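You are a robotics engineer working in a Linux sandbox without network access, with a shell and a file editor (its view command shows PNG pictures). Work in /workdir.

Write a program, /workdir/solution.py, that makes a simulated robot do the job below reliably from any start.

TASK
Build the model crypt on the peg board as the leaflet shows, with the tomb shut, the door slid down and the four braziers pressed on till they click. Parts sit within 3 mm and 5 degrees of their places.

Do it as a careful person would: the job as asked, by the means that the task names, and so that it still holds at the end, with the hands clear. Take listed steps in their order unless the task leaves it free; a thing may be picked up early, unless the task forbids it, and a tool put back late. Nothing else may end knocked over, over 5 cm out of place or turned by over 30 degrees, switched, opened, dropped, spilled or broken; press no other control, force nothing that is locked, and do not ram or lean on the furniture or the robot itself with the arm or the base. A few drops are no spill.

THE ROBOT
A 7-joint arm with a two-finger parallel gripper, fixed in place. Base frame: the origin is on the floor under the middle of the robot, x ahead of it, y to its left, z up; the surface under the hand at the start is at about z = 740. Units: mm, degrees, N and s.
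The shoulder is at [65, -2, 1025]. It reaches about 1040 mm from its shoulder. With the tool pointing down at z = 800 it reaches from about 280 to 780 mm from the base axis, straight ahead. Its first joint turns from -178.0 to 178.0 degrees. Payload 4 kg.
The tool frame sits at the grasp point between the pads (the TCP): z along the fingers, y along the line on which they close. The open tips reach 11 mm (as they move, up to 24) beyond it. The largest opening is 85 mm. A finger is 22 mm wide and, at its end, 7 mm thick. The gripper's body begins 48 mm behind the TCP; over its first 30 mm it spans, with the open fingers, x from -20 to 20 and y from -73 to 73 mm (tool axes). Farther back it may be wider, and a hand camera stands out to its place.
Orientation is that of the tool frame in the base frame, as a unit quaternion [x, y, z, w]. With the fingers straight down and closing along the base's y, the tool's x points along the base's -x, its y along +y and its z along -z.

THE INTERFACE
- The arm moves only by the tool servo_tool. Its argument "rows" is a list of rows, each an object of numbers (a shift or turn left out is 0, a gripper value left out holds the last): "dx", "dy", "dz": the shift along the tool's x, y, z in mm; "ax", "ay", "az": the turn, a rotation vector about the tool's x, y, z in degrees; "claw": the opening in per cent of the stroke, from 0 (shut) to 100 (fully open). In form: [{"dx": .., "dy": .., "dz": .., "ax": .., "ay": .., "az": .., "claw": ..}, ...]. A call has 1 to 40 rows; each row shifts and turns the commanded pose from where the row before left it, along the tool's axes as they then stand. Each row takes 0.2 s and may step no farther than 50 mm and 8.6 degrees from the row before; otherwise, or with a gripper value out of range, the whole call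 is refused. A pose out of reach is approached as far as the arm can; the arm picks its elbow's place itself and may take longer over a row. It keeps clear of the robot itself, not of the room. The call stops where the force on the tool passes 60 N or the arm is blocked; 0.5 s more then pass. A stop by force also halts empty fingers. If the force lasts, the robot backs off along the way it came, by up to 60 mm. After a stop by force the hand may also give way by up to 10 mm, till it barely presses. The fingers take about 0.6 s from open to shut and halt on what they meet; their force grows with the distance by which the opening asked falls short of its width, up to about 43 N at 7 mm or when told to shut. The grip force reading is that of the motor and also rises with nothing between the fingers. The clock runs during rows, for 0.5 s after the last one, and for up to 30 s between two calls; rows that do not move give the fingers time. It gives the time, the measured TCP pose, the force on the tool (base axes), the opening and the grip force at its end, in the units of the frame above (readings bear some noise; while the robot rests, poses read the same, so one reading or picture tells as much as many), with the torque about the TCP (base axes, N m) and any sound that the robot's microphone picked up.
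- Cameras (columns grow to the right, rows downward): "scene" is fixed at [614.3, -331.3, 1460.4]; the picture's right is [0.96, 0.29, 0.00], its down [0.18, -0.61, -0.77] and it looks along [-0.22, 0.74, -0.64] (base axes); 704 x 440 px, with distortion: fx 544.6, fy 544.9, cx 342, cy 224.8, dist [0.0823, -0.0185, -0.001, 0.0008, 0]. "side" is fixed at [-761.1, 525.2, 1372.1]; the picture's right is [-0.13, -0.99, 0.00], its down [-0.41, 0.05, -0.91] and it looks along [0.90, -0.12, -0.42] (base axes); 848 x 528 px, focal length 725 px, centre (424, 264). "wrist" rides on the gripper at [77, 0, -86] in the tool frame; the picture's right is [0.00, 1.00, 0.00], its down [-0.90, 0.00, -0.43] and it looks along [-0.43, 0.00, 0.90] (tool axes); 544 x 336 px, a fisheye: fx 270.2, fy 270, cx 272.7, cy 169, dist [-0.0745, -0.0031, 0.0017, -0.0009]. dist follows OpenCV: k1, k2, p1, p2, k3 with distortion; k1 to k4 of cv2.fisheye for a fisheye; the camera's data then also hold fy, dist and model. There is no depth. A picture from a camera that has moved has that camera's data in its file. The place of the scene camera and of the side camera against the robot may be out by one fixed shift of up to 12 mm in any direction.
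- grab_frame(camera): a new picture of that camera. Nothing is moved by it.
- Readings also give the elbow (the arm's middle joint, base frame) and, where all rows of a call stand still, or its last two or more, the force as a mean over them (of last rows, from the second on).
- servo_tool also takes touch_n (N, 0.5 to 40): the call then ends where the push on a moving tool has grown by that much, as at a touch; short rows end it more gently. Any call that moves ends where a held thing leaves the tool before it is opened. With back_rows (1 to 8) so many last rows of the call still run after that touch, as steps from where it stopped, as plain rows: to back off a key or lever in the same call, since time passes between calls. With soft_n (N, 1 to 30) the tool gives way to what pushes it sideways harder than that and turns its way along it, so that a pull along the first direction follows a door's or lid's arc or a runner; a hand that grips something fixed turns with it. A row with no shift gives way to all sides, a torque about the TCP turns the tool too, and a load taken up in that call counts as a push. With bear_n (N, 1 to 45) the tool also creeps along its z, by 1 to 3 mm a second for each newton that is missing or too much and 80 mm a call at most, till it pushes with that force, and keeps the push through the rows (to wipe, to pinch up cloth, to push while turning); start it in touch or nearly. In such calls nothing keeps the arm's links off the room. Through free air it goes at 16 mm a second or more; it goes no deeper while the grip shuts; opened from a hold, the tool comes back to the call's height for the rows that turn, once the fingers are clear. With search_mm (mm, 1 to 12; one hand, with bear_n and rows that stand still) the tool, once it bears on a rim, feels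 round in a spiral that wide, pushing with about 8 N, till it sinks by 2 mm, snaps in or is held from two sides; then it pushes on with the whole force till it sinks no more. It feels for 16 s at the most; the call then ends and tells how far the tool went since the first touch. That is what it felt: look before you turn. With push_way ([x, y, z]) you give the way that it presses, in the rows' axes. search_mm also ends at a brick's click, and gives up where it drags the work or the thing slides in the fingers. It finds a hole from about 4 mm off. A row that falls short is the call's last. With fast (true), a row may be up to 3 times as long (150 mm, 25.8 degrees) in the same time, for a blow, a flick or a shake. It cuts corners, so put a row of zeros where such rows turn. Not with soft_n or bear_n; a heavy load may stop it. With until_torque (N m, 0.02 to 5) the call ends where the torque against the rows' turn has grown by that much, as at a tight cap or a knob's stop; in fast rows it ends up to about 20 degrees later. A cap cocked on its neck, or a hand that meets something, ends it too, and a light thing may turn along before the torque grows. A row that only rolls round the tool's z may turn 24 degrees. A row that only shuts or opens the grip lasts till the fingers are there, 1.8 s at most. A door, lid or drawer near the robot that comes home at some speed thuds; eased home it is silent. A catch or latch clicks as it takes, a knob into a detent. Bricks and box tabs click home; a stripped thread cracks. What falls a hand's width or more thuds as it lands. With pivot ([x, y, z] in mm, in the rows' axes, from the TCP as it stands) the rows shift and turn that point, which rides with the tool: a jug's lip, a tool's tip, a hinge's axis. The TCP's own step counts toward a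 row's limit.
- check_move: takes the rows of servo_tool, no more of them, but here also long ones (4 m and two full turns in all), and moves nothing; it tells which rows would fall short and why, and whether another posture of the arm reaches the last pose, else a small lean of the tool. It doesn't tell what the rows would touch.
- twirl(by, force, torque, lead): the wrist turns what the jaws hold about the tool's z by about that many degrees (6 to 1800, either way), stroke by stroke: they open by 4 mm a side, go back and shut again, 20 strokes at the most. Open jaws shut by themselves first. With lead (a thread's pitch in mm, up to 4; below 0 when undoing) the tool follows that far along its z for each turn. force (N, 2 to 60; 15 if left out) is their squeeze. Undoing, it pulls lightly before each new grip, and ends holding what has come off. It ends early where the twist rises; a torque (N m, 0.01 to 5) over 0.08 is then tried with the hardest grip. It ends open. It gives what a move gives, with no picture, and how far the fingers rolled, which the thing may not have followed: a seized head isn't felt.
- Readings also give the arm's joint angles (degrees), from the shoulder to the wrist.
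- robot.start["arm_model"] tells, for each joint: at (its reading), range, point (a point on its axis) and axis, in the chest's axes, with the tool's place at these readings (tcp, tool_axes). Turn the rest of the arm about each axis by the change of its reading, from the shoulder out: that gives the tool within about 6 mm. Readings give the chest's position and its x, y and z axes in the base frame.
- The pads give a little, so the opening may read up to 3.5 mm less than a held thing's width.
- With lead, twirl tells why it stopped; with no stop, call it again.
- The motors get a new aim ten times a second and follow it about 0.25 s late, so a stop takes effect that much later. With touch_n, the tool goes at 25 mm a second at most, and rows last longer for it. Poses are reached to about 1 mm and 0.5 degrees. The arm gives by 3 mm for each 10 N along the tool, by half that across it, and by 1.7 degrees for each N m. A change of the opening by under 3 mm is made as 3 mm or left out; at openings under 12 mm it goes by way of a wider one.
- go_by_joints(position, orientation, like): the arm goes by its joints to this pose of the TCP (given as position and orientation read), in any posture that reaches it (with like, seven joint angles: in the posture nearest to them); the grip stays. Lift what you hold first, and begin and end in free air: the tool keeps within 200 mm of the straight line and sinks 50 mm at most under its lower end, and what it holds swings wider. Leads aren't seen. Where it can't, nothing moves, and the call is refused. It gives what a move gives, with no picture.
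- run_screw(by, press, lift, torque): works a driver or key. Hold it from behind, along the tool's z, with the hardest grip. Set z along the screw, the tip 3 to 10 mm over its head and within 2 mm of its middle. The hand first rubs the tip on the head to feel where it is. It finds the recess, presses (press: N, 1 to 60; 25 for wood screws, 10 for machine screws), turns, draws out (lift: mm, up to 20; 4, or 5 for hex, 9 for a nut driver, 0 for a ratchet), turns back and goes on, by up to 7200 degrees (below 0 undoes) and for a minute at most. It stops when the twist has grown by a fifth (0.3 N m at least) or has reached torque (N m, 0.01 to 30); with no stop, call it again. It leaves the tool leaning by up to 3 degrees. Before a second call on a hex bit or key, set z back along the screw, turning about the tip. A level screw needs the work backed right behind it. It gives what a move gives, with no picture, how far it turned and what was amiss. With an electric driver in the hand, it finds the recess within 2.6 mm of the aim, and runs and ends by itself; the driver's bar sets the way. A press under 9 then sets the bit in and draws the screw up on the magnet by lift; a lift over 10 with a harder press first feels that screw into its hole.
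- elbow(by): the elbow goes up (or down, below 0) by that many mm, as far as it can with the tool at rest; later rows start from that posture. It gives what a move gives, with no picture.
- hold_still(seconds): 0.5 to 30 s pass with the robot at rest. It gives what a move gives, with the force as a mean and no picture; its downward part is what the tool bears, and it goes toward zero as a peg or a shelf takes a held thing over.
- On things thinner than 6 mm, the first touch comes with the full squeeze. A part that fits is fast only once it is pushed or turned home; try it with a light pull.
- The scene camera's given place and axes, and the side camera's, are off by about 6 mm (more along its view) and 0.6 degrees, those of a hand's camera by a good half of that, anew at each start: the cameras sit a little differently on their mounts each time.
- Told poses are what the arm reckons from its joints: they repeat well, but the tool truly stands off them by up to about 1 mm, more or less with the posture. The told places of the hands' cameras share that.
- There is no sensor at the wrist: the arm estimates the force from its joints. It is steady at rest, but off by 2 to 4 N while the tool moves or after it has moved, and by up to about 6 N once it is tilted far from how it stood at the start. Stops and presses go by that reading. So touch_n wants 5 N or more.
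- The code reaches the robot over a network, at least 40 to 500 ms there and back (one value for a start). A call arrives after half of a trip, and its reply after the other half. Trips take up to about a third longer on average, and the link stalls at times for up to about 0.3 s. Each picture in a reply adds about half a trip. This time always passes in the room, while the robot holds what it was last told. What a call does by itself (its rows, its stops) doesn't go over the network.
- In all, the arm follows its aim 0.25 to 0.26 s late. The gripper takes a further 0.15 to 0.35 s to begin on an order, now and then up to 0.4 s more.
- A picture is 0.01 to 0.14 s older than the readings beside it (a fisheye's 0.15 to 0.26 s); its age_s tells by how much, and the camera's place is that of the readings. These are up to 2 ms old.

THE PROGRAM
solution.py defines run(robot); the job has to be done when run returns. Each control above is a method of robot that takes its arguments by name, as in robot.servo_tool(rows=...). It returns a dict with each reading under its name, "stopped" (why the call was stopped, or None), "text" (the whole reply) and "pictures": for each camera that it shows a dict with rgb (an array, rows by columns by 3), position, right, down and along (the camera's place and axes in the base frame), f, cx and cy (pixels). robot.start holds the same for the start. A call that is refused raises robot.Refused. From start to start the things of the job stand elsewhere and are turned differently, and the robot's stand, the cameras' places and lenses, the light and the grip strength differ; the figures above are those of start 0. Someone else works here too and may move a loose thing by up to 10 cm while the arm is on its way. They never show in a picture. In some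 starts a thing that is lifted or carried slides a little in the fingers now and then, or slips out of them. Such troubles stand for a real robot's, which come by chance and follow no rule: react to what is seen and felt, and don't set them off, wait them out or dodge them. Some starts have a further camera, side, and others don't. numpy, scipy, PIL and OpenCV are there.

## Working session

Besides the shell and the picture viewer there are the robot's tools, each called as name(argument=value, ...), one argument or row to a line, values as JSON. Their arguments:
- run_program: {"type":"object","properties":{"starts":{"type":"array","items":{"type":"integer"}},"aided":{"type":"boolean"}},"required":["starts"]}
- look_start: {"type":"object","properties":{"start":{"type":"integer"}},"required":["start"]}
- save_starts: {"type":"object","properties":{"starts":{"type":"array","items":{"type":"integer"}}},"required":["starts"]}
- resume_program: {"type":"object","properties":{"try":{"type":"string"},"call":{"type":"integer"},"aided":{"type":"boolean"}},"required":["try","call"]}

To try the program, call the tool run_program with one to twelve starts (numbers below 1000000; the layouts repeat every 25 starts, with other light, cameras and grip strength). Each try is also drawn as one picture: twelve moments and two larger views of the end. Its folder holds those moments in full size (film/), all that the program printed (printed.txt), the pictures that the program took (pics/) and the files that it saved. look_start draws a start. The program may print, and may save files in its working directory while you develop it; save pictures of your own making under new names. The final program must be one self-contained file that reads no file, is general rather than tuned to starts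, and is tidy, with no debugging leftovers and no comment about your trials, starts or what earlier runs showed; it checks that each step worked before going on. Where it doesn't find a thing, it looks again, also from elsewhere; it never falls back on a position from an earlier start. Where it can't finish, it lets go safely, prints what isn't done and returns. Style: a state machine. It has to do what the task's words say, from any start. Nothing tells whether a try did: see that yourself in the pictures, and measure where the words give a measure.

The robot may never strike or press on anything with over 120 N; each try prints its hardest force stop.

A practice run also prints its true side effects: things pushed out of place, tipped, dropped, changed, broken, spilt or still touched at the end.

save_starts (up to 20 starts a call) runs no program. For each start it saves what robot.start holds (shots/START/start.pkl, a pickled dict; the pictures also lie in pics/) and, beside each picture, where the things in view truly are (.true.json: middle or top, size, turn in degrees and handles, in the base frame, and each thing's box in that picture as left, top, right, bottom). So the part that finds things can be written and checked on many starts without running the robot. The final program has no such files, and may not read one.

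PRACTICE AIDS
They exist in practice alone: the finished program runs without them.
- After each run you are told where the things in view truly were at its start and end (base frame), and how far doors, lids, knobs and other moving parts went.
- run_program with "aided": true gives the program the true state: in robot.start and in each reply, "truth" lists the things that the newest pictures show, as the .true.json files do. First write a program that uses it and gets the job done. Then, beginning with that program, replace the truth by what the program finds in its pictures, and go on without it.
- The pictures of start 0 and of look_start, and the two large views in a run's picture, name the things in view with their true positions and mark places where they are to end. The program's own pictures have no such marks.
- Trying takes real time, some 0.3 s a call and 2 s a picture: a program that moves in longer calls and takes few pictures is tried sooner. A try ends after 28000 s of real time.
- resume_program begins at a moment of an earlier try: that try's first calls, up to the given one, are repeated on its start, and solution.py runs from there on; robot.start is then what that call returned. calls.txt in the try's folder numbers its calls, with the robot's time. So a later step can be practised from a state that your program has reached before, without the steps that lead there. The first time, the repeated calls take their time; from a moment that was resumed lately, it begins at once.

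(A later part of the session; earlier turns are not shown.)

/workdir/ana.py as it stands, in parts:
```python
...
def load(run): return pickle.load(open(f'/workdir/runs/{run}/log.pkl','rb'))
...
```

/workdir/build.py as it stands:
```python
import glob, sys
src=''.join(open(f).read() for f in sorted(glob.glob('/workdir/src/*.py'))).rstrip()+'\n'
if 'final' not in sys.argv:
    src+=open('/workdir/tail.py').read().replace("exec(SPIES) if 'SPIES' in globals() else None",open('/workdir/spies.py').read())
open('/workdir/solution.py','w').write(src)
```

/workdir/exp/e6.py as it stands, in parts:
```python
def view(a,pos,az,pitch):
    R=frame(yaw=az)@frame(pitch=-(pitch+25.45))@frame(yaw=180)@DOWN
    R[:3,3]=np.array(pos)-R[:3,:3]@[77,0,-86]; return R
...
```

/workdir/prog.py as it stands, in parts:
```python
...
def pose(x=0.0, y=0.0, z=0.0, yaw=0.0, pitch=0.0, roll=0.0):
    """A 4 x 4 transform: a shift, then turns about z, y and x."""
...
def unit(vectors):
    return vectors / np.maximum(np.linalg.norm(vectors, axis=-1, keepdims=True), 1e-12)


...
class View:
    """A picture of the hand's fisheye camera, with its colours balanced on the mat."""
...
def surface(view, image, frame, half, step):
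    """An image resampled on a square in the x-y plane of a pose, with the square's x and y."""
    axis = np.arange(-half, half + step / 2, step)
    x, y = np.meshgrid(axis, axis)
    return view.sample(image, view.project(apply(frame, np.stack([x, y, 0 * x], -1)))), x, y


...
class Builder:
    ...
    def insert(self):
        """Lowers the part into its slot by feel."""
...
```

```bash
cd /workdir; cat src/47_stray.py src/50_plan.py
```

```text
# ---------------------------------------------------------------- finding a part that fell on other things

LEAST_QUALITY = {'tomb': 0.7, 'lid': 0.7, 'brazier': 0.9}    # small parts fit more easily where there is none


def climb(merit, frame, strides, rounds, random):
    """Improves a pose by random steps; returns its merit and the pose."""
    best = merit(frame)
    for _ in range(rounds):
        step = to_pose(random.normal(0, strides * random.uniform(0.2, 1)) * (random.random(6) < 0.6))
        trial = pose(*frame[:3, 3]) @ step @ pose(*-frame[:3, 3]) @ frame
        value = merit(trial)
        if value > best:
            best, frame = value, trial
    return best, frame


class Relief:
    """The heights that a ring of close views tells, against those that the known things would have.

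    All is laid out as the first view sees it, on a grid of rays through the table 1 mm apart.
    """
    LEVELS = np.arange(0, 132, 2.0)

    def __init__(self, views, world, spot):
        self.table, self.origin = world.table, views[0].origin
        axis = np.arange(-170, 170, 1.0)
        x, y = np.meshgrid(spot[0] + axis, spot[1] + axis)
        self.ground = np.stack([x, y, np.full_like(x, self.table)], -1)
        self.rays = unit(self.ground - self.origin)
        pixels = views[0].project_grid(self.ground)
        colour, usable = View.sample(views[0].colour, pixels), View.sample(views[0].open, pixels) > 0.99
        usable &= View.sample(np.float32(world.top), to_cells(self.ground)) > 0.5
        self.likeness = {material: likeness(colour, material) for material in MATERIALS}

        self.known, explained = np.zeros(x.shape), np.float64(View.sample(views[0].into_mat, pixels) > -1)
        for thing in world.crypt() + world.loose + world.fixtures:
            height, number = self.heights(thing.solids, thing.pose, self.rays)
            for k, solid in enumerate(thing.solids):
                shown = (number == k) & (height > self.known)
                self.known[shown], explained[shown] = height[shown], self.likeness[solid.material][shown]
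        for thing in world.leaflets:
            usable &= ~grown(self.heights(thing.solids, thing.pose, self.rays)[0] > 0, 16)
        self.likeness = {material: (like - explained) * usable for material, like in self.likeness.items()}

        costs = np.array([self.mismatch(views, level) for level in self.LEVELS])
        nearby = [self.known, cv2.dilate(self.known, np.ones((7, 7))), cv2.erode(self.known, np.ones((7, 7)))]
        known_cost = np.take_along_axis(costs, self.level(np.array(nearby)), 0).min(0)
        self.gains = np.clip((known_cost - costs) / (0.02 + 0.5 * costs.min(0)), -1, 1) * usable
        beneath = Boxes(pose(z=self.table - 100), (2000, 2000, 100))
        self.hard = Boxes.join([beneath] + [thing.boxes(0) for thing in world.crypt()])
        self.supports = Boxes.join([self.hard] + [thing.boxes(0) for thing in world.loose + world.fixtures])

    def level(self, heights):
        return np.clip(np.round(heights / 2), 0, len(self.LEVELS) - 1).astype(int)

    def points(self, height):
        return self.ground + (self.origin - self.ground) * (height / (self.origin[2] - self.table))

    def heights(self, solids, frame, rays):
        """How high above the table each ray meets a posed thing (below zero for a miss), and on which solid."""
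        depth, number = (c.reshape(rays.shape[:-1]) for c in cast(solids, frame, self.origin, rays.reshape(-1, 3)))
        return np.maximum(self.origin[2] + depth * rays[..., 2] - self.table, -1), number

    def mismatch(self, views, height):
        """How much the better half of the other views would differ from the first, if all lay at that height."""
        points, details = self.points(height), []
        for view in views:
            pixels = view.project_grid(points)
            colour = view.sample(view.colour, pixels)
            details.append((colour - 0.8 * cv2.blur(colour, (15, 15)), view.sample(view.open, pixels) > 0.99))
        costs = [cv2.GaussianBlur(np.where(shown, np.minimum(np.abs(detail - details[0][0]).sum(-1), 0.4), 0.3),
                                  (0, 0), 2) for detail, shown in details[1:]]
        return np.sort(costs, 0)[:len(costs) // 2].mean(0)

    def merit(self, kind, centre, step):
        """A function that tells how much better the views are explained with a part at some pose near a ray."""
        solids, corners, reach, area = SOLIDS[kind], corners_of(kind), int(size_of(kind)), area_of(kind)
        rows, columns = (index[max(centre[0] - reach, 0):centre[0] + reach:step,
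                               max(centre[1] - reach, 0):centre[1] + reach:step].ravel()
                         for index in np.indices(self.known.shape))
        rays, known, gains = self.rays[rows, columns], self.known[rows, columns], self.gains[:, rows, columns]
        colours = np.array([self.likeness[solid.material][rows, columns] for solid in solids])
        frames, halves = inverse(self.hard.frames), self.hard.halves

        def merit(frame):
            height, number = self.heights(solids, frame, rays)
            shown = np.flatnonzero(height > known)
            gain = gains[self.level(height[shown]), shown] + colours[number[shown], shown]
            points = apply(frame, corners) @ frames[:, :3, :3].transpose(0, 2, 1) + frames[:, None, :3, 3]
            sunk = (halves[:, None] - np.abs(points)).min(2).max()
            return gain.sum() * step ** 2 / area - 0.05 * max(sunk - 1.5, 0)
        return merit

    def confirms(self, kind, frame, random):
        """Whether a part at that pose explains the views, and about as well as at any pose near it."""
        middle, size = pose(*middle_of(kind)), size_of(kind)
        nearness = self.rays @ unit((frame @ middle)[:3, 3] - self.origin)
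        merit = self.merit(kind, np.unravel_index(nearness.argmax(), nearness.shape), round(size / 50))
        strides = 0.05 * np.repeat([size, 150], 3)
        best = max(climb(lambda f: merit(f @ inverse(middle)), frame @ middle, strides, 250, random)[0]
                   for _ in range(4))
        return merit(frame) > max(0.2, 0.68 * best)

    def fit(self, kind, centre, place, random):
        """The part that fits best about a place, from random turns by ever finer steps, and laid on what bears it."""
        size, back = size_of(kind), pose(*-np.mean([solid.centre for solid in SOLIDS[kind]], 0))
        found = [(0, to_pose(np.r_[place, turn])) for turn in Rotation.random(240, random).as_rotvec(degrees=True)]
        for keep, rounds, stride, fineness in ((240, 25, 0.1, 14), (60, 60, 0.07, 20), (15, 120, 0.04, 30),
                                               (4, 200, 0.02, 50)):
            merit, strides = self.merit(kind, centre, round(size / fineness)), stride * np.repeat([size, 150], 3)
            found = [climb(lambda f: merit(f @ back), frame, strides, rounds, random) for _, frame in found[:keep]]
            found.sort(key=lambda pair: -pair[0])
        quality, frame = found[0][0], found[0][1] @ back
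        if kind == 'brazier':
            x, y, z = frame[:3, 2]
            frame = pose(*frame[:3, 3], yaw=np.degrees(np.arctan2(y, x)), pitch=np.degrees(np.arccos(z)))
        floating = max(Boxes.around(SOLIDS[kind]).at(frame).gap(self.supports), 0)
        return Part(kind, pose(*floating * self.rays[centre]) @ frame, quality - 0.05 * floating, stray=True)

    def find(self, kind, random):
        """The part of that kind that best explains what the known things don't; its quality tells how well."""
        gains, size = np.where(self.LEVELS[:, None, None] > self.known + 2, self.gains, 0), size_of(kind)
        colour = np.max([self.likeness[solid.material] for solid in SOLIDS[kind]], 0)
        promise, points = np.maximum(gains.max(0) + colour, 0.01) ** 2, self.points(self.LEVELS[gains.argmax(0), None])
        peaks, parts = cv2.GaussianBlur(promise, (0, 0), size / 5), []
        for _ in range(3):
            centre = np.unravel_index(peaks.argmax(), peaks.shape)
            away = np.hypot(*(index - at for index, at in zip(np.indices(peaks.shape), centre))) / size
            place = np.average(points[away < 0.3], 0, promise[away < 0.3]) + size / 10 * self.rays[centre]
            parts.append(self.fit(kind, centre, place, random))
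            peaks[away < 0.6] = 0
        return max(parts, key=lambda part: part.quality)


# ---------------------------------------------------------------- planning

RISE = 100.0         # the height over its place at which a part is carried
PLAY = 6.0           # the room between each open finger and the part
MOST_TILT = 55.0     # of the tool, from upright
LEVEL, ASLANT = 0.2, 0.7    # how steep the closing line may be as a rule, and for moving a part that fell
TILTS = np.arange(-52.5, 53, 7.5)
SKEWS = (0, -15, 15, -30, 30)

# Where a part can be pinched: a point, the turn of the closing line from the part's y, the width there,
# how far past the point the finger tips may go, a cost for the less sure holds, and the line's rise.
Site = namedtuple('Site', 'point yaw width depth cost roll', defaults=[0])
BY_THE_BASE = [Site((0, 0, 9), yaw, 2 * EDGE, 7, 3) for yaw in (0, 90)]
SITES = {
    'floor': BY_THE_BASE,
    'wall': [Site((0, WALL_Y, 52), 0, 11, 13, 0), Site((0, WALL_Y, 50), 90, 50, 12, 1)] + BY_THE_BASE,
    'doorway': [Site((0, WALL_Y, 42), 90, 50, 12, 0)] + BY_THE_BASE
    + [Site((side * 20, WALL_Y, 42), 0, 11, 12, 3) for side in (-1, 1)],
    'corner': [Site((along, WALL_Y, 52), 0, 11, 13, along / 20) for along in (9, 15, 20)]
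    + [Site((-WALL_Y, -along, 52), 90, 11, 13, along / 20) for along in (9, 15, 20)]
    + [Site((0, WALL_Y, 50), 90, 50, 12, 3), Site((-WALL_Y, 0, 50), 0, 50, 12, 3)] + BY_THE_BASE,
    'tomb': [Site((0, 0, 11), 90, 24, 8, 0), Site((0, 0, 11), 0, 42, 8, 0.5)],
    'lid': [Site((0, 0, 8), 90, 26, 5.5, 0), Site((0, 0, 8), 0, 44, 5.5, 0.5)],
    'door': [Site((0, 0, 46), 0, 11, 8, 0), Site((0, 0, 45), 90, 49, 3, 3)],
    'brazier': [Site((0, 0, 14), yaw, 18, 7, 0) for yaw in range(0, 180, 30)],
}
STRAY_SITES = {
    'floor': [Site((x, y, 6), 0, 12, 8, 2, 90) for x in (-18, 18) for y in (-18, 18)],
    'tomb': [Site((0, 0, 9), 0, 18, 8, 2, 90)],
    'lid': [Site((0, 0, 2), 90, 15, 1.8, 3), Site((0, 0, 2), 0, 33, 1.8, 3), Site((0, 0, 6), 0, 13, 8, 3, 90)],
    'door': [Site((0, 0, 25), 0, 50, 2, 3, 90), Site((0, 0, 20), 90, 30, 2, 3), Site((0, 0, 8), 0, 4, 7, 3)],
    'brazier': [Site((0, 0, 14), yaw, 18, 7, 0) for yaw in range(0, 180, 10) if yaw % 30]
    + [Site((0, 0, 14.5), 0, 29, 7, 4, 90)],
}
PAD_SPOTS = [(1.0, 0, 0.0), (1.0, 5, 0.3), (1.0, -5, 0.3), (0.7, 5, 0.8), (0.7, -5, 0.8), (0.55, 7, 1.6),
             (0.55, -7, 1.6)]    # the share of a site's depth, the shift across the pads, the cost
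SHALLOW_SPOTS = [(0.55, 0, 1.2), (0.25, 0, 3), (0.25, 7, 4), (0.25, -7, 4), (0.7, 10, 4), (0.7, -10, 4)]
LIKE_TURNS = {'tomb': (0, 180), 'lid': (0, 180), 'door': (0, 180), 'brazier': range(0, 360, 15)}

# The tool's pose in the part's frame, as the fingers come down and once they have shut and squared the part.
Grasp = namedtuple('Grasp', 'entry opening pose width cost')
Move = namedtuple('Move', 'cost part grasp target')
Landing = namedtuple('Landing', 'rest poses tipped')


def seats(slot, board):
    """The poses in which a part may be let go in its slot. The door may be left part way down its grooves."""
    return [board @ pose(slot.x, slot.y, slot.z + short, slot.yaw + turn)
            for short in ((0, 14, 20) if slot.kind == 'door' else [0]) for turn in LIKE_TURNS.get(slot.kind, [0])]


def handiness(kind, frame):
    """How good a start it is for a part to lie so on the table: upright, or flat in the case of the door."""
    return abs(frame[2, 1]) if kind == 'door' else frame[2, 2]


@functools.lru_cache(maxsize=None)
def landings(kind):
    """The ways to leave a part on the table, the handiest first: at rest, or else tipped toward that rest."""
    rests = resting_poses(kind)
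    if kind == 'brazier':
        return [Landing(rests[0], rests[:1], False)]
    slants = [grounded(kind, pose(**{axis: angle})) for axis in ('pitch', 'roll') for angle in range(0, 360, 15)]
    ends, ways = [toppled(kind, slant) for slant in slants], []
    for rest in sorted(rests[kind == 'door':], key=lambda rest: -handiness(kind, rest)):
        tipped = [slant for slant, end in zip(slants, ends) if end is rest and slant[2, :3] @ rest[2, :3] < 0.98]
        ways += [Landing(rest, [grounded(kind, rest)], False), Landing(rest, tipped, True)]
    return [way for way in ways if way.poses]


def grasps(part, to_mat, steepest, any_hold):
    """All ways of pinching a part from above. For a move to the mat the fingers may come askew to it."""
    sites, spots = SITES[part.kind], PAD_SPOTS
    entries = [(skew, 2 * PLAY + 0.65 * abs(skew), 0) for skew in (SKEWS if to_mat else [0])]
    if any_hold or part.fallen:
        spots = spots + SHALLOW_SPOTS
    if any_hold:
        sites = sites + STRAY_SITES.get(part.kind, [])
        entries += [(skew, PLAY + 0.36 * abs(skew), 3) for skew in range(-45, 46, 15)]
    for site in sites:
        frame = pose(*site.point, yaw=site.yaw, roll=site.roll)
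        up = part.pose[2, :3] @ frame[:3, :3]
        if abs(up[1]) < steepest:
            frame = frame @ pose(pitch=np.degrees(np.arctan2(up[0], up[2])))
            for tilt, (share, shift, cost), turn in itertools.product(TILTS, spots, (0, 180)):
                tool = pose(pitch=180 + tilt) @ pose(shift, 0, share * site.depth - tip_reach(site.width), turn)
                for skew, room, risk in entries:
                    yield Grasp(frame @ pose(yaw=skew) @ tool, min(FULLY_OPEN, site.width + room), frame @ tool,
                                site.width, site.cost + cost + risk + (2 + abs(skew) / 10) * bool(skew))


class Planner:
    """Finds grasps, places to set things down, and ways for the hand through the known world."""

    def __init__(self, world):
        self.world = world

    def efforts(self, tools, widths, steepest=LEVEL):
        """The cost of holding a part at each of some tool poses; infinite where it can't be done."""
        tilt = np.degrees(np.arccos(np.clip(-tools[:, 2, 2], -1, 1)))
        lowest = tools[:, 2, 3].copy()
        for width in set(widths):
            lowest[widths == width] += (tools[widths == width, 2, :3] @ hand_corners(width).T).min(1)
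        good = (tilt < MOST_TILT) & (np.abs(tools[:, 2, 1]) < steepest) & (lowest > self.world.table + 1.5)
        costs = np.full(len(tools), np.inf)
        if good.any():
            costs[good] = strain(tools[good]) + (tilt[good] / 25) ** 1.5 + 10 * tools[good, 2, 1] ** 2
        return costs

    @staticmethod
    def descent(tool, opening, width):
        """The room that the hand takes up as it comes down to a tool pose and shuts; None if out of reach."""
        way = np.array([raised(tool, height) for height in (0, 12, 25, 45, 70, RISE)])
        if strain(way).max() > strain(tool) + BENT_BACK / 2 or distance(way[2], tool)[1] > 0.1:
            return None
        return Boxes.join([hand_boxes(width).at(tool), hand_boxes(opening).at(way), hand_boxes(FULLY_OPEN).at(way[-1])])

    def crowding(self, tool, opening, width, obstacles):
        """The cost of coming down to a tool pose between obstacles; infinite where the hand would touch them."""
        hand = self.descent(tool, opening, width)
        gap = hand.gap(obstacles) if hand else 0
        return 3 * (1 - gap / 10) ** 2 if gap >= 1 else np.inf

    def moves(self, part, targets, obstacles, to_mat=False, risks=0.0, any_hold=False):
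        """Ways of taking a part to the target poses, the cheapest first and one to each."""
        steepest = ASLANT if any_hold or to_mat and part.fallen else LEVEL
        options = list(grasps(part, to_mat, steepest, any_hold))
        if not options or not targets:
            return
        entries, _, tools, widths, costs = map(np.array, zip(*options))
        costs = costs + self.efforts(part.pose @ entries, widths, steepest)
        usable = costs < BENT_BACK
        if not usable.any():
            return
        options = list(itertools.compress(options, usable))
        costs = costs[usable] + np.reshape(risks, (-1, 1)) \
            + [self.efforts(target @ tools[usable], widths[usable], steepest) for target in targets]
        if part.kind != 'door':
            costs[costs > BENT_BACK] = np.inf
        own = Boxes.around(part.solids)

        @functools.lru_cache(maxsize=None)
        def picking(k):
            grasp = options[k]
            hand = hand_boxes(grasp.opening).at(grasp.entry)
            if hand.at(part.pose).gap(obstacles, 1) < 1 or hand.gap(own) < 2.5:
                return np.inf
            return self.crowding(part.pose @ grasp.entry, grasp.opening, grasp.width, obstacles)

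        found, given = {}, set()
        for number in np.argsort(costs, axis=None)[:np.isfinite(costs).sum()]:
            t, k = divmod(int(number), len(options))
            for ready in sorted(found, key=lambda ready: found[ready].cost):
                if found[ready].cost <= costs[t, k] + 0.1:
                    given.add(ready)
                    yield found.pop(ready)
            bound = found[t].cost if t in found else np.inf
            if t not in given and costs[t, k] + picking(k) < bound:
                grasp = options[k]
                cost = costs[t, k] + picking(k) \
                    + self.crowding(targets[t] @ grasp.pose, grasp.width + 2 * PLAY, grasp.width, obstacles)
                if cost < bound:
                    found[t] = Move(cost, part, grasp, targets[t])
        yield from sorted(found.values(), key=lambda move: move.cost)

    def free_spots(self, part, keep_clear=(), count=3):
        """Spots on the bare mat where there is room to set a part down: within easy reach, or nearer than it is."""
        world = self.world
        free = world.bare.copy()
        for thing in world.things(but=[part]):
            free &= footprint(thing.solids, thing.pose, free.shape) == 0
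        room = CELL * cv2.distanceTransform(np.uint8(free), cv2.DIST_L2, 5)
        places = MAP_CORNER + CELL * np.moveaxis(np.indices(free.shape)[::-1], 0, -1)
        radius = remoteness(places)
        merit = np.minimum(room, 80) - 0.12 * np.abs(radius - 480) \
            - 0.02 * np.linalg.norm(places - world.board[:2, 3], axis=-1)
        merit[(room < 42) | (radius < 320) | (radius > max(700, remoteness(part.place) - 50))] = -np.inf
        for other in keep_clear:
            merit[np.linalg.norm(places - other.place[:2], axis=-1) < 200] = -np.inf
        spots = []
        while len(spots) < count and np.isfinite(merit.max()):
            spots.append(places[np.unravel_index(merit.argmax(), merit.shape)])
            merit[np.linalg.norm(places - spots[-1], axis=-1) < 70] = -np.inf
        return spots

    def direct(self, part, goals, obstacles):
        """The best move that takes a part straight into its slot, or None. Only a door goes there as it fell."""
        if part.stray or part.fallen and part.kind != 'door':
            return None
        return next(self.moves(part, goals, obstacles, False, [goal[2, 3] - goals[0][2, 3] for goal in goals]), None)

    def stage(self, part, goals, obstacles, keep_clear=(), last_resort=False):
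        """A move to the bare mat that rights a part, or after which it can reach one of the goals or be righted."""
        kind, ways = part.kind, landings(part.kind)
        spots = [pose(x, y, self.world.table, yaw) for x, y in self.free_spots(part, keep_clear, 20 if last_resort else 3)
                 for yaw in range(0, 360, 30)]
        for way in ways:
            if way.tipped and not part.stray and handiness(kind, way.rest) < handiness(kind, part.pose) + 0.3:
                continue
            better = [spot @ frame for other in ways if handiness(kind, other.rest) > handiness(kind, way.rest) + 0.3
                      for frame in other.poses for spot in spots[:12]]
            targets = [spot @ frame for frame in way.poses for spot in spots]
            risks = [20 * (1 - target[2, :3] @ way.rest[2, :3]) + max(remoteness(target[:3, 3]) - 650, 0) / 50
                     for target in targets]
            for move in self.moves(part, targets, obstacles, True, risks, part.stray or last_resort):
                staged = Part(kind, move.target)
                if way.tipped or not goals or self.direct(staged, goals, obstacles) \
                        or next(self.moves(staged, better, obstacles, True), None):
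                    return move
        return None

    def make_room(self, part, goals, caution, keep_clear=()):
        """A move that takes away a loose part which keeps the hand from another."""
        world = self.world
        move = self.stage(part, goals, world.obstacles(world.loose, caution=caution), keep_clear)
        if move is None or len(keep_clear) > 2:
            return None
        hand = self.descent(part.pose @ move.grasp.entry, move.grasp.opening, move.grasp.width)
        keep_clear = (*keep_clear, part)
        for other in world.loose:
            if other not in keep_clear and not other.in_stand and hand.gap(other.boxes(caution)) < 1:
                return self.stage(other, [], world.obstacles([other], caution=caution), keep_clear) \
                    or self.make_room(other, [], caution, keep_clear)
        return None

    def parking(self, part, grasp):
        """A pose in which a held part can be left as it lay before: on the open mat, or else where it came from."""
        lying, obstacles = grounded(part.kind, part.pose), self.world.obstacles()
        spots = [] if part.in_stand else self.free_spots(part)
        targets = [pose(x, y, self.world.table, yaw) @ lying for x, y in spots for yaw in range(0, 360, 30)]
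        costs = [self.efforts(np.array([target @ grasp.pose]), np.array([grasp.width]))[0]
                 + self.crowding(target @ grasp.pose, grasp.width + 2 * PLAY, grasp.width, obstacles)
                 for target in targets]
        return targets[np.argmin(costs)] if np.isfinite(costs).any() else part.pose

    def next_move(self, slot):
        """The next move toward filling a slot (or None), and whether it leads into it. Strays are cleared first."""
        world, goals = self.world, seats(slot, self.world.board)

        def straight_in(part, caution):
            return self.direct(part, goals, world.obstacles([part], caution=caution))

        def by_the_mat(part, caution):
            return self.stage(part, [] if part.stray else goals, world.obstacles([part], caution=caution))

        def after_another(part, caution):
            return self.make_room(part, [] if part.stray else goals, caution)

        def anyhow(part, caution):
            return self.stage(part, [], world.obstacles([part], caution=caution), last_resort=True)

        strays = [part for part in world.loose if part.stray]
        fitting = [part for part in world.loose if part.kind == slot.kind and not part.stray]
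        ways = list(itertools.product((1.0, 0.2), (straight_in, by_the_mat, after_another))) + [(0.2, anyhow)]
        for parts, (caution, way) in itertools.product((strays, fitting), ways):
            moves = list(filter(None, (way(part, caution) for part in parts)))
            if moves:
                return min(moves, key=lambda move: move.cost), way is straight_in
        return None, False

    def route(self, start, goal, boxes):
        """Tool poses that lead the boxes round the hand from one pose to another, clear of all things."""
        obstacles = self.world.obstacles(floor=80)
        wanted = min(15, boxes.at([start, goal]).gap(obstacles, 20) - 2)

        def vias(tool):
            inward = around_shoulder(430, bearing(tool[:3, 3]), self.world.table + 320) - tool[:3, 3]
            return [[], [raised(tool, 60)], [raised(tool, 150)], [raised(tool, 40), leaned(pose(*inward) @ tool)]]

        ways = [sweep([start] + first + last[::-1] + [goal]) for first in vias(start) for last in vias(goal)]
        best, best_gap = None, -np.inf
        for way in sorted(ways, key=len):
            gap = boxes.at(way).gap(obstacles, 20)
            if gap >= wanted:
                return way
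            if gap > best_gap:
                best, best_gap = way, gap
        return best


def sweep(stations):
    """Tool poses a row apart that lead through the stations as the joints would."""
    way = []
    for start, goal in zip(stations, stations[1:]):
        first, last = joints_for(start), joints_for(goal)
        fine = [tool_pose(first + share * (last - first)) for share in np.linspace(0, 1, 9)]
        rows = 8 * max(max(np.divide(distance(a, b), (38, 7.5))) for a, b in zip(fine, fine[1:]))
        way += [tool_pose(first + share * (last - first)) for share in np.linspace(0, 1, int(rows) + 2)[1:-1]]
        way.append(goal)
    return way
```

```bash
cd /workdir; cat src/60_arm.py; cat tail.py spies.py exp_slip.py; cat /tmp/t2.py; cat flow.sh
```

```text
# ---------------------------------------------------------------- moving

GUARD = 10.0    # the push at which a move near things ends


class Blocked(Exception):
    """The hand met something where the way should be free, or can't get there."""


class Dropped(Exception):
    """The part has left the fingers."""


def line(start, goal, step, least_rows=1):
    """Poses a row apart on the straight way to the goal."""
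    shift, turn = goal[:3, 3] - start[:3, 3], to_vector(inverse(start) @ goal)[3:]
    rows = max(int(max(np.linalg.norm(shift) / step, np.linalg.norm(turn) / 8.3)) + 1, least_rows)
    return [pose(*shift * k / rows) @ start @ to_pose(np.r_[0, 0, 0, turn * k / rows]) for k in range(1, rows + 1)]


class Arm:
    """The robot's controls, in terms of tool poses."""

    def __init__(self, robot):
        self.robot, self.reading = robot, robot.start
        self.aim = self.tool           # the commanded pose, from which the rows count
        self.mount = inverse(self.tool) @ camera_pose(robot.start['pictures']['wrist'])
        self.correction = np.eye(4)    # of the camera on its mount
        self.load = None               # the width of what the fingers hold
        self.shut = self.clicked = False

    @property
    def tool(self):
        frame = pose(*self.reading['position'])
        frame[:3, :3] = Rotation.from_quat(self.reading['orientation']).as_matrix()
        return frame

    @property
    def opening(self):
        return self.reading['gripper_width']

    @property
    def elbow_swing(self):
        """How far the elbow has drifted out of the upright plane in which the planner has it."""
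        return abs(self.reading['joint angles'][2])

    def take(self, reading, aim=None):
        """Notes a reply. The aim is drawn toward the measured pose, so that its errors don't add up."""
        self.reading = reading
        self.aim = self.tool if aim is None or reading['stopped'] else line(aim, self.tool, np.inf, 2)[0]
        self.clicked |= any(sound in str(reading.get('heard')) for sound in ('snap', 'click'))
        if self.load and (self.opening < self.load / 2 or 'left the tool' in str(reading['stopped'])):
            self.load = None
            raise Dropped()

    def look(self):
        picture = self.robot.grab_frame(camera='wrist')['pictures']['wrist']
        return View(picture, camera_pose(picture) @ inverse(self.mount), round(self.opening), self.correction)

    def follow(self, stations, step=48.0, opening=None, **options):
        """Leads the tool through the stations; tells whether nothing stopped it."""
        way = [self.aim]
        for station in stations:
            way += line(way[-1], station, step)
        way += [way[-1]] * 2
        rows = [dict(zip(('dx', 'dy', 'dz', 'ax', 'ay', 'az'), map(float, to_vector(inverse(a) @ b))))
                for a, b in zip(way, way[1:])]
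        if opening is not None:
            rows[0]['claw'], self.shut = 100 * min(opening / FULLY_OPEN, 1.0), opening == 0
        for first in range(0, len(rows), 40):
            self.take(self.robot.servo_tool(rows=rows[first:first + 40], **options), way[min(first + 40, len(rows))])
            if self.reading['stopped']:
                return False
        return True

    def travel(self, stations, **options):
        """Leads the tool through free air."""
        if not self.follow(stations, **options):
            raise Blocked()

    def settle(self, goal):
        """Takes the tool the last bit of the way to a pose."""
        for _ in range(3):
            if max(distance(self.tool, goal)) < 0.8:
                return
            self.travel([goal], step=5, touch_n=GUARD)
        if max(distance(self.tool, goal)) > 2:
            raise Blocked()

    def take_posture(self, goal):
        """Goes by the joints to a pose high above the table, in the posture that the planner reckons with."""
        joints = np.insert(joints_for(goal), 2, 0)
        self.take(self.robot.go_by_joints(position=goal[:3, 3].tolist(), like=joints.tolist(),
                                          orientation=Rotation.from_matrix(goal[:3, :3]).as_quat().tolist()))

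    def set_fingers(self, opening):
        self.load = None
        self.follow([], opening=opening)

    def grip(self, width, widest):
        """Shuts the fingers; tells whether they hold something of about that width."""
        self.set_fingers(0)
        self.load = width if width - 3 < self.opening < widest else None
        return self.load is not None

    def pinches_something(self):
        """Lets the fingers come to rest; tells whether they squeeze anything."""
        self.follow([])
        return self.shut and self.opening > 3

    def feel_down(self, depth, force, step=1.5):
        """Lowers the tool till it meets that force, by the depth at most; tells whether it met it."""
        return not self.follow([pose(z=-depth) @ self.aim], step, touch_n=force)

    def feel_round(self, reach, force):
        """Bears down and circles till the part sinks, then pushes it home."""
        self.follow([], bear_n=force, search_mm=reach, push_way=(-self.tool[2, :3]).tolist())
        self.aim = self.tool




# ======================= DEV TAIL =======================
import pickle, time, traceback, copy
np.set_printoptions(precision=2, suppress=True, linewidth=200)
_LOG = []; _TXT = []; _B = [None]; _STATE = ['']
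def _say(*a):
    _TXT.append(' '.join(str(x) for x in a))
class _Robot:
    def __init__(s, robot): s._r = robot; s.start = robot.start; s.Refused = robot.Refused; s.n = 0
    def __getattr__(s, name):
        f = getattr(s._r, name)
        def g(**kw):
            b = _B[0]; s.n += 1
            r = f(**kw)
            rec = dict(aim=b.arm.aim.copy(), n=s.n, state=_STATE[0], call=name, kw={k: v for k, v in kw.items() if k != 'rows'}, nrows=len(kw.get('rows', ())), r={k: v for k, v in r.items() if k not in ('text', 'pictures')})
            if name == 'grab_frame':
                rec.update(mount=b.arm.mount, reading={k: v for k, v in b.arm.reading.items() if k not in ('text', 'pictures', 'truth')}, pic=r['pictures'][kw['camera']], corr=b.arm.correction.copy(), board=copy.copy(b.world.board), hold=copy.copy(b.hold), load=b.arm.load, slot=b.slot and tuple(b.slot), seat=b.seat, table=b.world.table,
                           kind=b.move and b.move.part.kind, part=b.move and b.move.part.pose.copy(), grasp=b.move and tuple(b.move.grasp), target=b.move and b.move.target, built=[(tuple(k), v) for k, v in b.world.built.items()])
            _LOG.append(rec)
            if name != 'grab_frame' and (r['stopped'] or r.get('heard') or 'search_mm' in kw):
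                e = ''
                if b.arm.load and b.seat is not None:
                    T = pose(*r['position']); T[:3, :3] = Rotation.from_quat(r['orientation']).as_matrix()
                    D = inverse(b.world.board @ b.seat) @ T @ inverse(b.hold); e = to_vector(D).round(1)
                _say('     ', s.n, rec['kw'].keys() - {'push_way', 'position', 'orientation', 'like'} or '', e, 'F', np.round(r.get('mean force', r['contact_force']), 0), 'w', r['gripper_width'], (r['stopped'] or '').replace('stopped in row', 'r').replace('the force on the tool changed by as much as was asked', 'touch').replace('it sank and bears again, or is held from two sides', 'sank').split('; the commanded')[0][:110], r.get('heard', ''))
            return r
        return g
def _wrap(name):
    f = getattr(Builder, name)
    def g(self):
        _STATE[0] = name; t = time.process_time()
        try:
            out = f(self)
        except Exception as e:
            _say(self.arm.robot.n, name, 'RAISED', type(e).__name__, [f'{x.name}:{x.lineno}' for x in traceback.extract_tb(e.__traceback__)][1:], e); raise
        x = ''
        if name == 'choose' and self.move and self.slot:
            T = self.move.part.pose @ self.move.grasp.entry
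            x = f"{SLOTS.index(self.slot)} {self.move.part.kind} {'direct' if self.seat is not None else 'STAGE'} cost {self.move.cost:.1f} w {self.move.grasp.width} tilt {np.degrees(np.arccos(-T[2, 2])):.0f} at {self.move.part.place.round()}"
        if name in ('survey', 'find_board') and self.world.board is not None:
            x = f"board {self.world.board[:3, 3]} {np.degrees(np.arctan2(self.world.board[1, 0], self.world.board[0, 0])):.2f} loose {len(self.world.loose)} missing {dict(self.world.missing())}"
            _LOG.append(dict(state=name, call='world', world=dict(table=self.world.table, board=self.world.board.copy(), loose=[(p.kind, p.pose.copy(), p.quality) for p in self.world.loose], bare=np.packbits(self.world.bare), other=[([s.corners for s in t.solids], t.pose, t.margin) for t in self.world.leaflets + self.world.clutter], nleaf=len(self.world.leaflets))))
        _say(self.arm.robot.n, f"t{self.arm.reading['t']:.0f}", name, '->', out.name, f'({time.process_time() - t:.1f}s)', 'j3 %.0f' % self.arm.reading['joint angles'][2], x)
        return out
    setattr(Builder, name, g)
for _s in State:
    if _s is not State.DONE: _wrap(_s.name.lower())
def _spy(owner, name, show):
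    f = getattr(owner, name) if owner else globals()[name]
    def g(*a, **k):
        out = f(*a, **k); t = show(out, *a, **k)
        if t: _say('      ~', name, t)
        return out
    setattr(owner, name, g) if owner else globals().__setitem__(name, g)
exec(SPIES) if 'SPIES' in globals() else None
def run(robot):
    b = _B[0] = Builder(_Robot(robot))
    try:
        b.run()
    except Exception:
        print(traceback.format_exc()[-600:])
    finally:
        open('log.txt', 'w').write('\n'.join(_TXT) + '\n'); pickle.dump(_LOG, open('log.pkl', 'wb'))
        print('t', b.arm.reading['t'], 'surveys', b.surveys, 'tries', sum(b.tries.values()), 'mishaps', b.mishaps)
_spy(None, 'seen_closely', lambda o, v, p, k: 'none' if not o else (lambda d: (o.kind != p.kind or d[0] > 3 or d[1] > 6) and f'{p.kind} -> {o.kind} moved {np.round(d, 1)}')(distance(p.pose, o.pose)))
_spy(World, 'disturbed', lambda o, *a: o and 'True')
_spy(World, 'follow_board', lambda o, *a: not o and 'False!')
_spy(World, 'presence', lambda o, *a: ' '.join(f"{s.kind[:2]}{p:.2f}{'!' * int(p < (0.5 if s.kind in TILES else 0.15))}" for s, p in o.items()))
_spy(Appearance, 'follow', lambda o, s, v, g, w, z: (lambda m: o[1] - m > 0.2 and f'{m:.2f} -> {o[1]:.2f} {to_vector(inverse(o[0]) @ g).round(1)}')(s.match(v, v.tool @ inverse(g))))
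_spy(Relief, 'find', lambda o, s, k, r: f"{k} q {o.quality:.2f} at {o.place.round()} board {apply(inverse(_B[0].world.board), o.place).round()} up {o.pose[2, :3]}")
_spy(World, 'take_in', lambda o, w, s: ' '.join(f"{p.kind}:{p.quality:.2f}:{p.pose[2, 2]:.2f}" for p in w.loose if p.quality < 0.6 or p.pose[2, 2] < 0.99 and p.kind != 'brazier'))
_spy(Relief, 'confirms', lambda o, s, k, f, r: f'{k} {o}')

# ---- practice experiment: open the fingers on the way, then carry on as after a slip
_carry = Builder.carry
_plan = []
def _exp(self):
    x = self.world.board[0, 3]
    if not _plan:
        r0 = np.random.default_rng(int(x) // 8 + SEED)
        _plan.extend([int(r0.choice(c)) for c in GROUPS] + [99])
    if self.seat is None or SLOTS.index(self.slot) not in _plan:
        return _carry(self)
    _plan.remove(SLOTS.index(self.slot))
    rng = np.random.default_rng(int(x) + self.arm.robot.n)
    share = rng.choice([0, rng.uniform(0, 1)], p=[1 - ON_THE_WAY, ON_THE_WAY])
    boxes = Boxes.join([hand_boxes(self.move.grasp.width), Boxes.around(SOLIDS[self.move.part.kind]).at(inverse(self.hold))])
    way = self.planner.route(self.arm.tool, raised(self.target() @ self.hold, RISE), boxes)
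    way = way[:int(share * len(way))]
    if way: self.arm.travel(way)
    self.arm.travel([self.arm.aim @ pose(pitch=rng.uniform(-15, 15))])
    _say('!!! FALL', self.slot.kind, apply(inverse(self.world.board), self.held_pose()[:3, 3]).round())
    self.arm.set_fingers(FULLY_OPEN)
    raise Dropped()
Builder.carry = _exp
import sys; sys.path.insert(0,'/workdir')
from ana import *
D=pickle.load(open('/tmp/tombs.pkl','rb')); FL=pose(z=18,pitch=180); ims={'top':[],'bottom':[]}
for tag,c,T,w,corr,F in D:
    v=View(c,T,w,corr)
    for name,G in (('top',F),('bottom',F@FL)):
        face=G@pose(z=18); ray=v.origin-face[:3,3]; cos=unit(ray)@face[:3,2]
        if cos>0.3:
            p,x,y=surface(v,v.light,face,24,0.5); im=cv2.cvtColor(np.uint8(np.clip((p-np.percentile(p,90))*200+220,0,255)),cv2.COLOR_GRAY2BGR)[:,14:-14]
            im=np.pad(im,((24,0),(0,2),(0,0))); cv2.putText(im,tag,(1,10),0,0.35,(0,255,255)); cv2.putText(im,'%.0f %.2f'%(np.linalg.norm(ray),cos),(1,21),0,0.35,(0,255,255)); ims[name].append(im)
print({k:len(v) for k,v in ims.items()})
a=ims['top'][:68]; a+= [0*a[0]]*(-len(a)%17); sheet(a+ims['bottom'][:34],17)
grep -vE "~ take_in|choose -> (INSPECT)|approach -> GRIP|grip -> CARRY|carry -> |recover ->|set_down -> CHOOSE|insert -> PRESS|press -> RELEASE|release -> CHOOSE|inspect -> SURVEY|search -> CHOOSE|r [0-9]+: (touch|sank)|presence [^!]*$|thud|snap|~ find [a-z]+ q (-|0\.[01])" runs/$1/log.txt | sed -E 's/ \([0-9.]+s\) j3 -?[0-9]+//; s/board \[[0-9. ]+\] -?[0-9.]+ //; s/ t[0-9]+ / /; s/choose -> APPROACH //; s/^ +/ /; s/~ find/f/; s/ at \[[^]]*\] board/ B/; s/ +/ /g; s/\. / /g; s/\.\]/]/g; s/missing \{\}//' | grep -v " direct cost" | cut -c1-150
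```

```bash
cd /workdir; python build.py; cat ana.py; python /tmp/t2.py; ls v/
```

```text
from dev import *
import os
def load(run): return pickle.load(open(f'/workdir/runs/{run}/log.pkl','rb'))
def tool_at(e): return camera_pose(e['pic'])@inverse(e['mount']) if 'mount' in e else tool_of(e['reading'])
def view_of(e): return View(e['pic'],tool_at(e),round(e['reading']['gripper_width']),e['corr'])
def pics(L,state=None): return [e for e in L if e['call']=='grab_frame' and (state is None or e['state']==state)]
def truth_of(e):
    T=e['r'].get('truth') or []
    return T['things'] if isinstance(T,dict) else T
def kind_of(t):
    k=[v for n,v in KIND.items() if n in t['name']]; return k[0] if k else None
MID={'floor':9,'wall':31.5,'doorway':26.5,'corner':37,'tomb':9,'lid':6.5,'door':25,'brazier':14.5}
def true_offset(e,frame):
    """true centre of the part of e's kind, in the given believed frame, less the nominal; tilt, yaw difference"""
    c=apply(frame,[0,0,MID[e['kind']]]); T=[t for t in truth_of(e) if kind_of(t)==e['kind']]
    if not T: return None
    t=min(T,key=lambda t:np.linalg.norm(t['centre']-c))
    return np.r_[t['centre']-c,t['tilt']-np.degrees(np.arccos(np.clip(frame[2,2],-1,1))),(t['yaw']-yaw_of(frame)+90)%180-90]
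def held(e): return tool_at(e)@inverse(e['hold'])
def crypt_solids(e):
    return BOARD+[Solid(apply(F,s.corners),s.material) for sl,F in e['built'] for s in SOLIDS[sl[0]]]
def world_of(w,built=()):
    W=World(w['table']); W.board=w['board']; W.loose=[Part(k,P,q) for k,P,q in w['loose']]
    W.bare=np.unpackbits(w['bare'])[:MAP_SIZE**2].reshape(MAP_SIZE,MAP_SIZE)>0
    o=[Thing([Solid(c,'stone') for c in cs],P,m) for cs,P,m in w['other']]; W.leaflets,W.clutter=o[:w['nleaf']],o[w['nleaf']:]
    W.built={Slot(*s):F for s,F in built}; return W
def world_before(L,e):
    k=[i for i,x in enumerate(L) if x is e][0]
    return world_of([x for x in L[:k] if x['call']=='world'][-1]['world'],e['built'])
def surveys(L):
    out=[];cur=[]
    for e in L:
        if e['call']=='grab_frame' and e['state']=='survey': cur.append(e)
        if e['call']=='world' and cur: out.append(cur); cur=[]
    return out
def merge_truth(P):
    out=[]
    for e in P:
        for x in truth_of(e):
            if kind_of(x) and not any(x['name']==y['name'] and np.linalg.norm(np.subtract(x['centre'],y['centre']))<8 for y in out): out.append(x)
    return out
{'top': 53, 'bottom': 8}
a.png
b.png
c.png
h0.png
h1.png
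m0.png
m12.png
m18.png
m6.png
```

View /workdir/v/a.png

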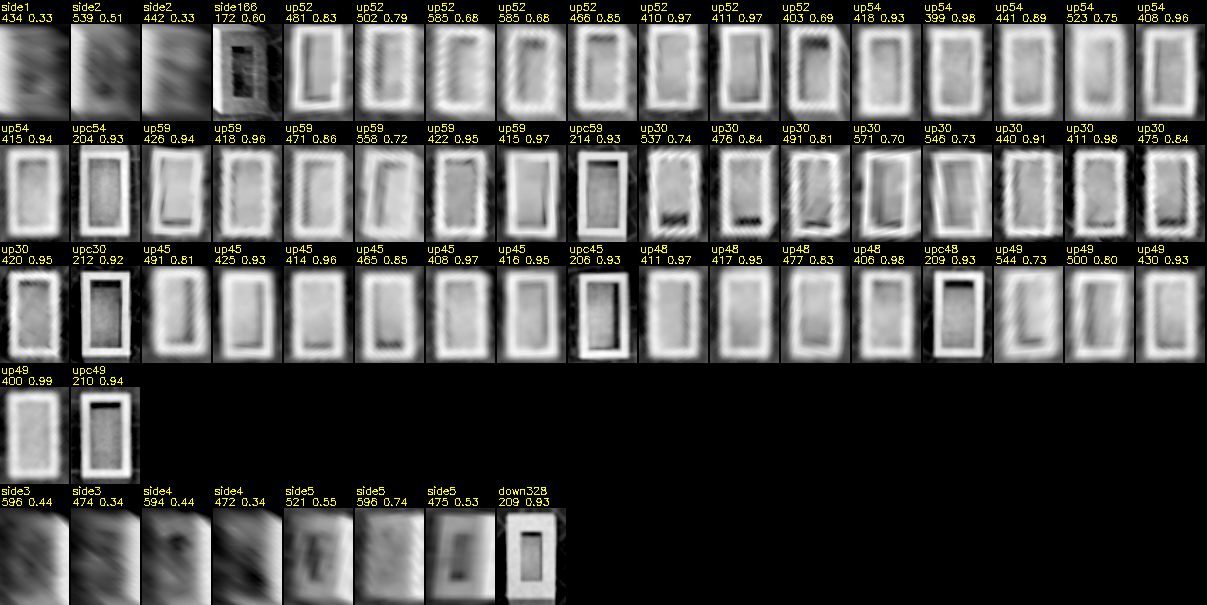

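```bash
cd /workdir; cat > /tmp/t3.py <<'E'
import sys; sys.path.insert(0,'/workdir')
from ana import *
D=pickle.load(open('/tmp/tombs.pkl','rb')); FL=pose(z=18,pitch=180)
rng=np.random.default_rng(0)
def ev(view,face):
    light,x,y=surface(view,view.light,face,19.5,0.5); w=np.abs(x)<10.6
    return [np.corrcoef(-light[w],((np.abs(x)<a)&(np.abs(y)<b))[w])[0,1] for a,b in ((8,17),(5.2,12))]
for tag,c,T,w,corr,F in D:
    v=View(c,T,w,corr)
    for name,G in (('top',F),('bottom',F@FL)):
        face=G@pose(z=18); ray=v.origin-face[:3,3]; cos=unit(ray)@face[:3,2]
        if cos>0.3:
            h,s=ev(v,face); n=[np.subtract(*ev(v,face@pose(*rng.normal(0,1,3),yaw=rng.normal(0,2)))) for _ in range(10)]
            print(f'{tag:8s} {name:6s} d{np.linalg.norm(ray):.0f} cos{cos:.2f} hollow {h:.2f} socket {s:.2f} diff {h-s:+.2f}  noisy {min(n):+.2f} {np.mean(n):+.2f} {max(n):+.2f}')
E
python /tmp/t3.py
```

```text
side1    top    d434 cos0.33 hollow 0.18 socket 0.26 diff -0.08  noisy -0.10 -0.07 -0.04
side2    top    d539 cos0.51 hollow 0.42 socket 0.51 diff -0.09  noisy -0.25 -0.14 -0.01
side2    top    d442 cos0.33 hollow 0.06 socket 0.02 diff +0.04  noisy -0.05 +0.02 +0.09
side3    bottom d596 cos0.44 hollow 0.37 socket 0.41 diff -0.05  noisy -0.06 -0.02 +0.00
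side3    bottom d474 cos0.34 hollow 0.28 socket 0.27 diff +0.01  noisy -0.06 +0.01 +0.06
side4    bottom d594 cos0.44 hollow 0.29 socket 0.47 diff -0.19  noisy -0.21 -0.11 +0.05
side4    bottom d472 cos0.34 hollow 0.25 socket 0.27 diff -0.02  noisy -0.06 -0.01 +0.01
side5    bottom d521 cos0.55 hollow 0.41 socket 0.57 diff -0.16  noisy -0.27 -0.12 -0.02
side5    bottom d596 cos0.74 hollow 0.30 socket 0.36 diff -0.05  noisy -0.15 -0.07 +0.03
side5    bottom d475 cos0.53 hollow 0.51 socket 0.79 diff -0.27  noisy -0.34 -0.25 -0.10
side166  top    d172 cos0.60 hollow 0.26 socket 0.33 diff -0.07  noisy -0.26 -0.10 +0.01
down328  bottom d209 cos0.93 hollow 0.52 socket 0.79 diff -0.27  noisy -0.28 -0.16 -0.07
up52     top    d481 cos0.83 hollow 0.56 socket 0.26 diff +0.30  noisy -0.31 +0.13 +0.44
up52     top    d502 cos0.79 hollow 0.42 socket 0.31 diff +0.10  noisy -0.07 +0.07 +0.22
up52     top    d585 cos0.68 hollow 0.64 socket 0.48 diff +0.15  noisy -0.02 +0.18 +0.31
up52     top    d585 cos0.68 hollow 0.70 socket 0.41 diff +0.28  noisy -0.03 +0.21 +0.29
up52     top    d466 cos0.85 hollow 0.39 socket 0.14 diff +0.26  noisy +0.01 +0.19 +0.49
up52     top    d410 cos0.97 hollow 0.38 socket 0.24 diff +0.14  noisy -0.23 +0.02 +0.24
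up52     top    d411 cos0.97 hollow 0.60 socket 0.23 diff +0.37  noisy -0.18 +0.25 +0.47
up52     top    d403 cos0.69 hollow 0.51 socket 0.13 diff +0.39  noisy +0.04 +0.29 +0.44
up54     top    d418 cos0.93 hollow 0.72 socket 0.25 diff +0.47  noisy +0.17 +0.41 +0.48
up54     top    d399 cos0.98 hollow 0.88 socket 0.44 diff +0.44  noisy -0.05 +0.35 +0.44
up54     top    d441 cos0.89 hollow 0.86 socket 0.40 diff +0.46  noisy +0.25 +0.36 +0.44
up54     top    d523 cos0.75 hollow 0.73 socket 0.38 diff +0.35  noisy +0.00 +0.24 +0.37
up54     top    d408 cos0.96 hollow 0.81 socket 0.43 diff +0.38  noisy -0.02 +0.25 +0.36
up54     top    d415 cos0.94 hollow 0.62 socket 0.21 diff +0.42  noisy +0.10 +0.31 +0.46
upc54    top    d204 cos0.93 hollow 0.78 socket 0.18 diff +0.59  noisy +0.06 +0.43 +0.61
up59     top    d426 cos0.94 hollow 0.60 socket -0.02 diff +0.63  noisy +0.27 +0.48 +0.59
up59     top    d418 cos0.96 hollow 0.79 socket 0.28 diff +0.51  noisy +0.22 +0.38 +0.52
up59     top    d471 cos0.86 hollow 0.66 socket 0.15 diff +0.51  noisy +0.17 +0.38 +0.49
up59     top    d558 cos0.72 hollow 0.60 socket 0.26 diff +0.33  noisy -0.05 +0.23 +0.38
up59     top    d422 cos0.95 hollow 0.87 socket 0.42 diff +0.45  noisy +0.09 +0.37 +0.46
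up59     top    d415 cos0.97 hollow 0.70 socket 0.22 diff +0.47  noisy +0.28 +0.41 +0.50
upc59    top    d214 cos0.93 hollow 0.77 socket 0.19 diff +0.58  noisy -0.07 +0.35 +0.54
up30     top    d537 cos0.74 hollow 0.62 socket 0.15 diff +0.47  noisy +0.09 +0.32 +0.45
up30     top    d476 cos0.84 hollow 0.67 socket 0.19 diff +0.49  noisy +0.04 +0.35 +0.51
up30     top    d491 cos0.81 hollow 0.75 socket 0.24 diff +0.51  noisy -0.13 +0.31 +0.50
up30     top    d571 cos0.70 hollow 0.81 socket 0.39 diff +0.41  noisy +0.15 +0.30 +0.42
up30     top    d546 cos0.73 hollow 0.83 socket 0.46 diff +0.37  noisy +0.02 +0.26 +0.40
up30     top    d440 cos0.91 hollow 0.86 socket 0.36 diff +0.49  noisy -0.04 +0.26 +0.47
up30     top    d411 cos0.98 hollow 0.83 socket 0.36 diff +0.47  noisy +0.03 +0.31 +0.49
up30     top    d475 cos0.84 hollow 0.68 socket 0.16 diff +0.53  noisy -0.07 +0.30 +0.53
up30     top    d420 cos0.95 hollow 0.85 socket 0.34 diff +0.50  noisy +0.03 +0.35 +0.50
upc30    top    d212 cos0.92 hollow 0.77 socket 0.17 diff +0.60  noisy +0.33 +0.50 +0.62
up45     top    d491 cos0.81 hollow 0.28 socket 0.05 diff +0.23  noisy +0.01 +0.15 +0.30
up45     top    d425 cos0.93 hollow 0.61 socket 0.15 diff +0.47  noisy +0.09 +0.32 +0.49
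up45     top    d414 cos0.96 hollow 0.61 socket 0.19 diff +0.42  noisy +0.18 +0.28 +0.43
up45     top    d465 cos0.85 hollow 0.56 socket 0.16 diff +0.39  noisy -0.02 +0.23 +0.43
up45     top    d408 cos0.97 hollow 0.80 socket 0.26 diff +0.54  noisy -0.01 +0.38 +0.51
up45     top    d416 cos0.95 hollow 0.76 socket 0.27 diff +0.49  noisy +0.20 +0.34 +0.51
upc45    top    d206 cos0.93 hollow 0.50 socket -0.02 diff +0.51  noisy -0.10 +0.34 +0.54
up48     top    d411 cos0.97 hollow 0.73 socket 0.32 diff +0.40  noisy +0.18 +0.29 +0.40
up48     top    d417 cos0.95 hollow 0.77 socket 0.42 diff +0.35  noisy +0.00 +0.25 +0.34
up48     top    d477 cos0.83 hollow 0.76 socket 0.36 diff +0.40  noisy +0.19 +0.29 +0.40
up48     top    d406 cos0.98 hollow 0.78 socket 0.32 diff +0.46  noisy +0.17 +0.37 +0.46
upc48    top    d209 cos0.93 hollow 0.64 socket 0.07 diff +0.56  noisy +0.06 +0.36 +0.55
up49     top    d544 cos0.73 hollow 0.64 socket 0.37 diff +0.27  noisy -0.12 +0.10 +0.35
up49     top    d500 cos0.80 hollow 0.76 socket 0.46 diff +0.30  noisy +0.15 +0.27 +0.30
up49     top    d430 cos0.93 hollow 0.68 socket 0.22 diff +0.47  noisy +0.14 +0.36 +0.46
up49     top    d400 cos0.99 hollow 0.91 socket 0.52 diff +0.38  noisy +0.01 +0.20 +0.36
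upc49    top    d210 cos0.94 hollow 0.76 socket 0.17 diff +0.59  noisy +0.30 +0.46 +0.56
```

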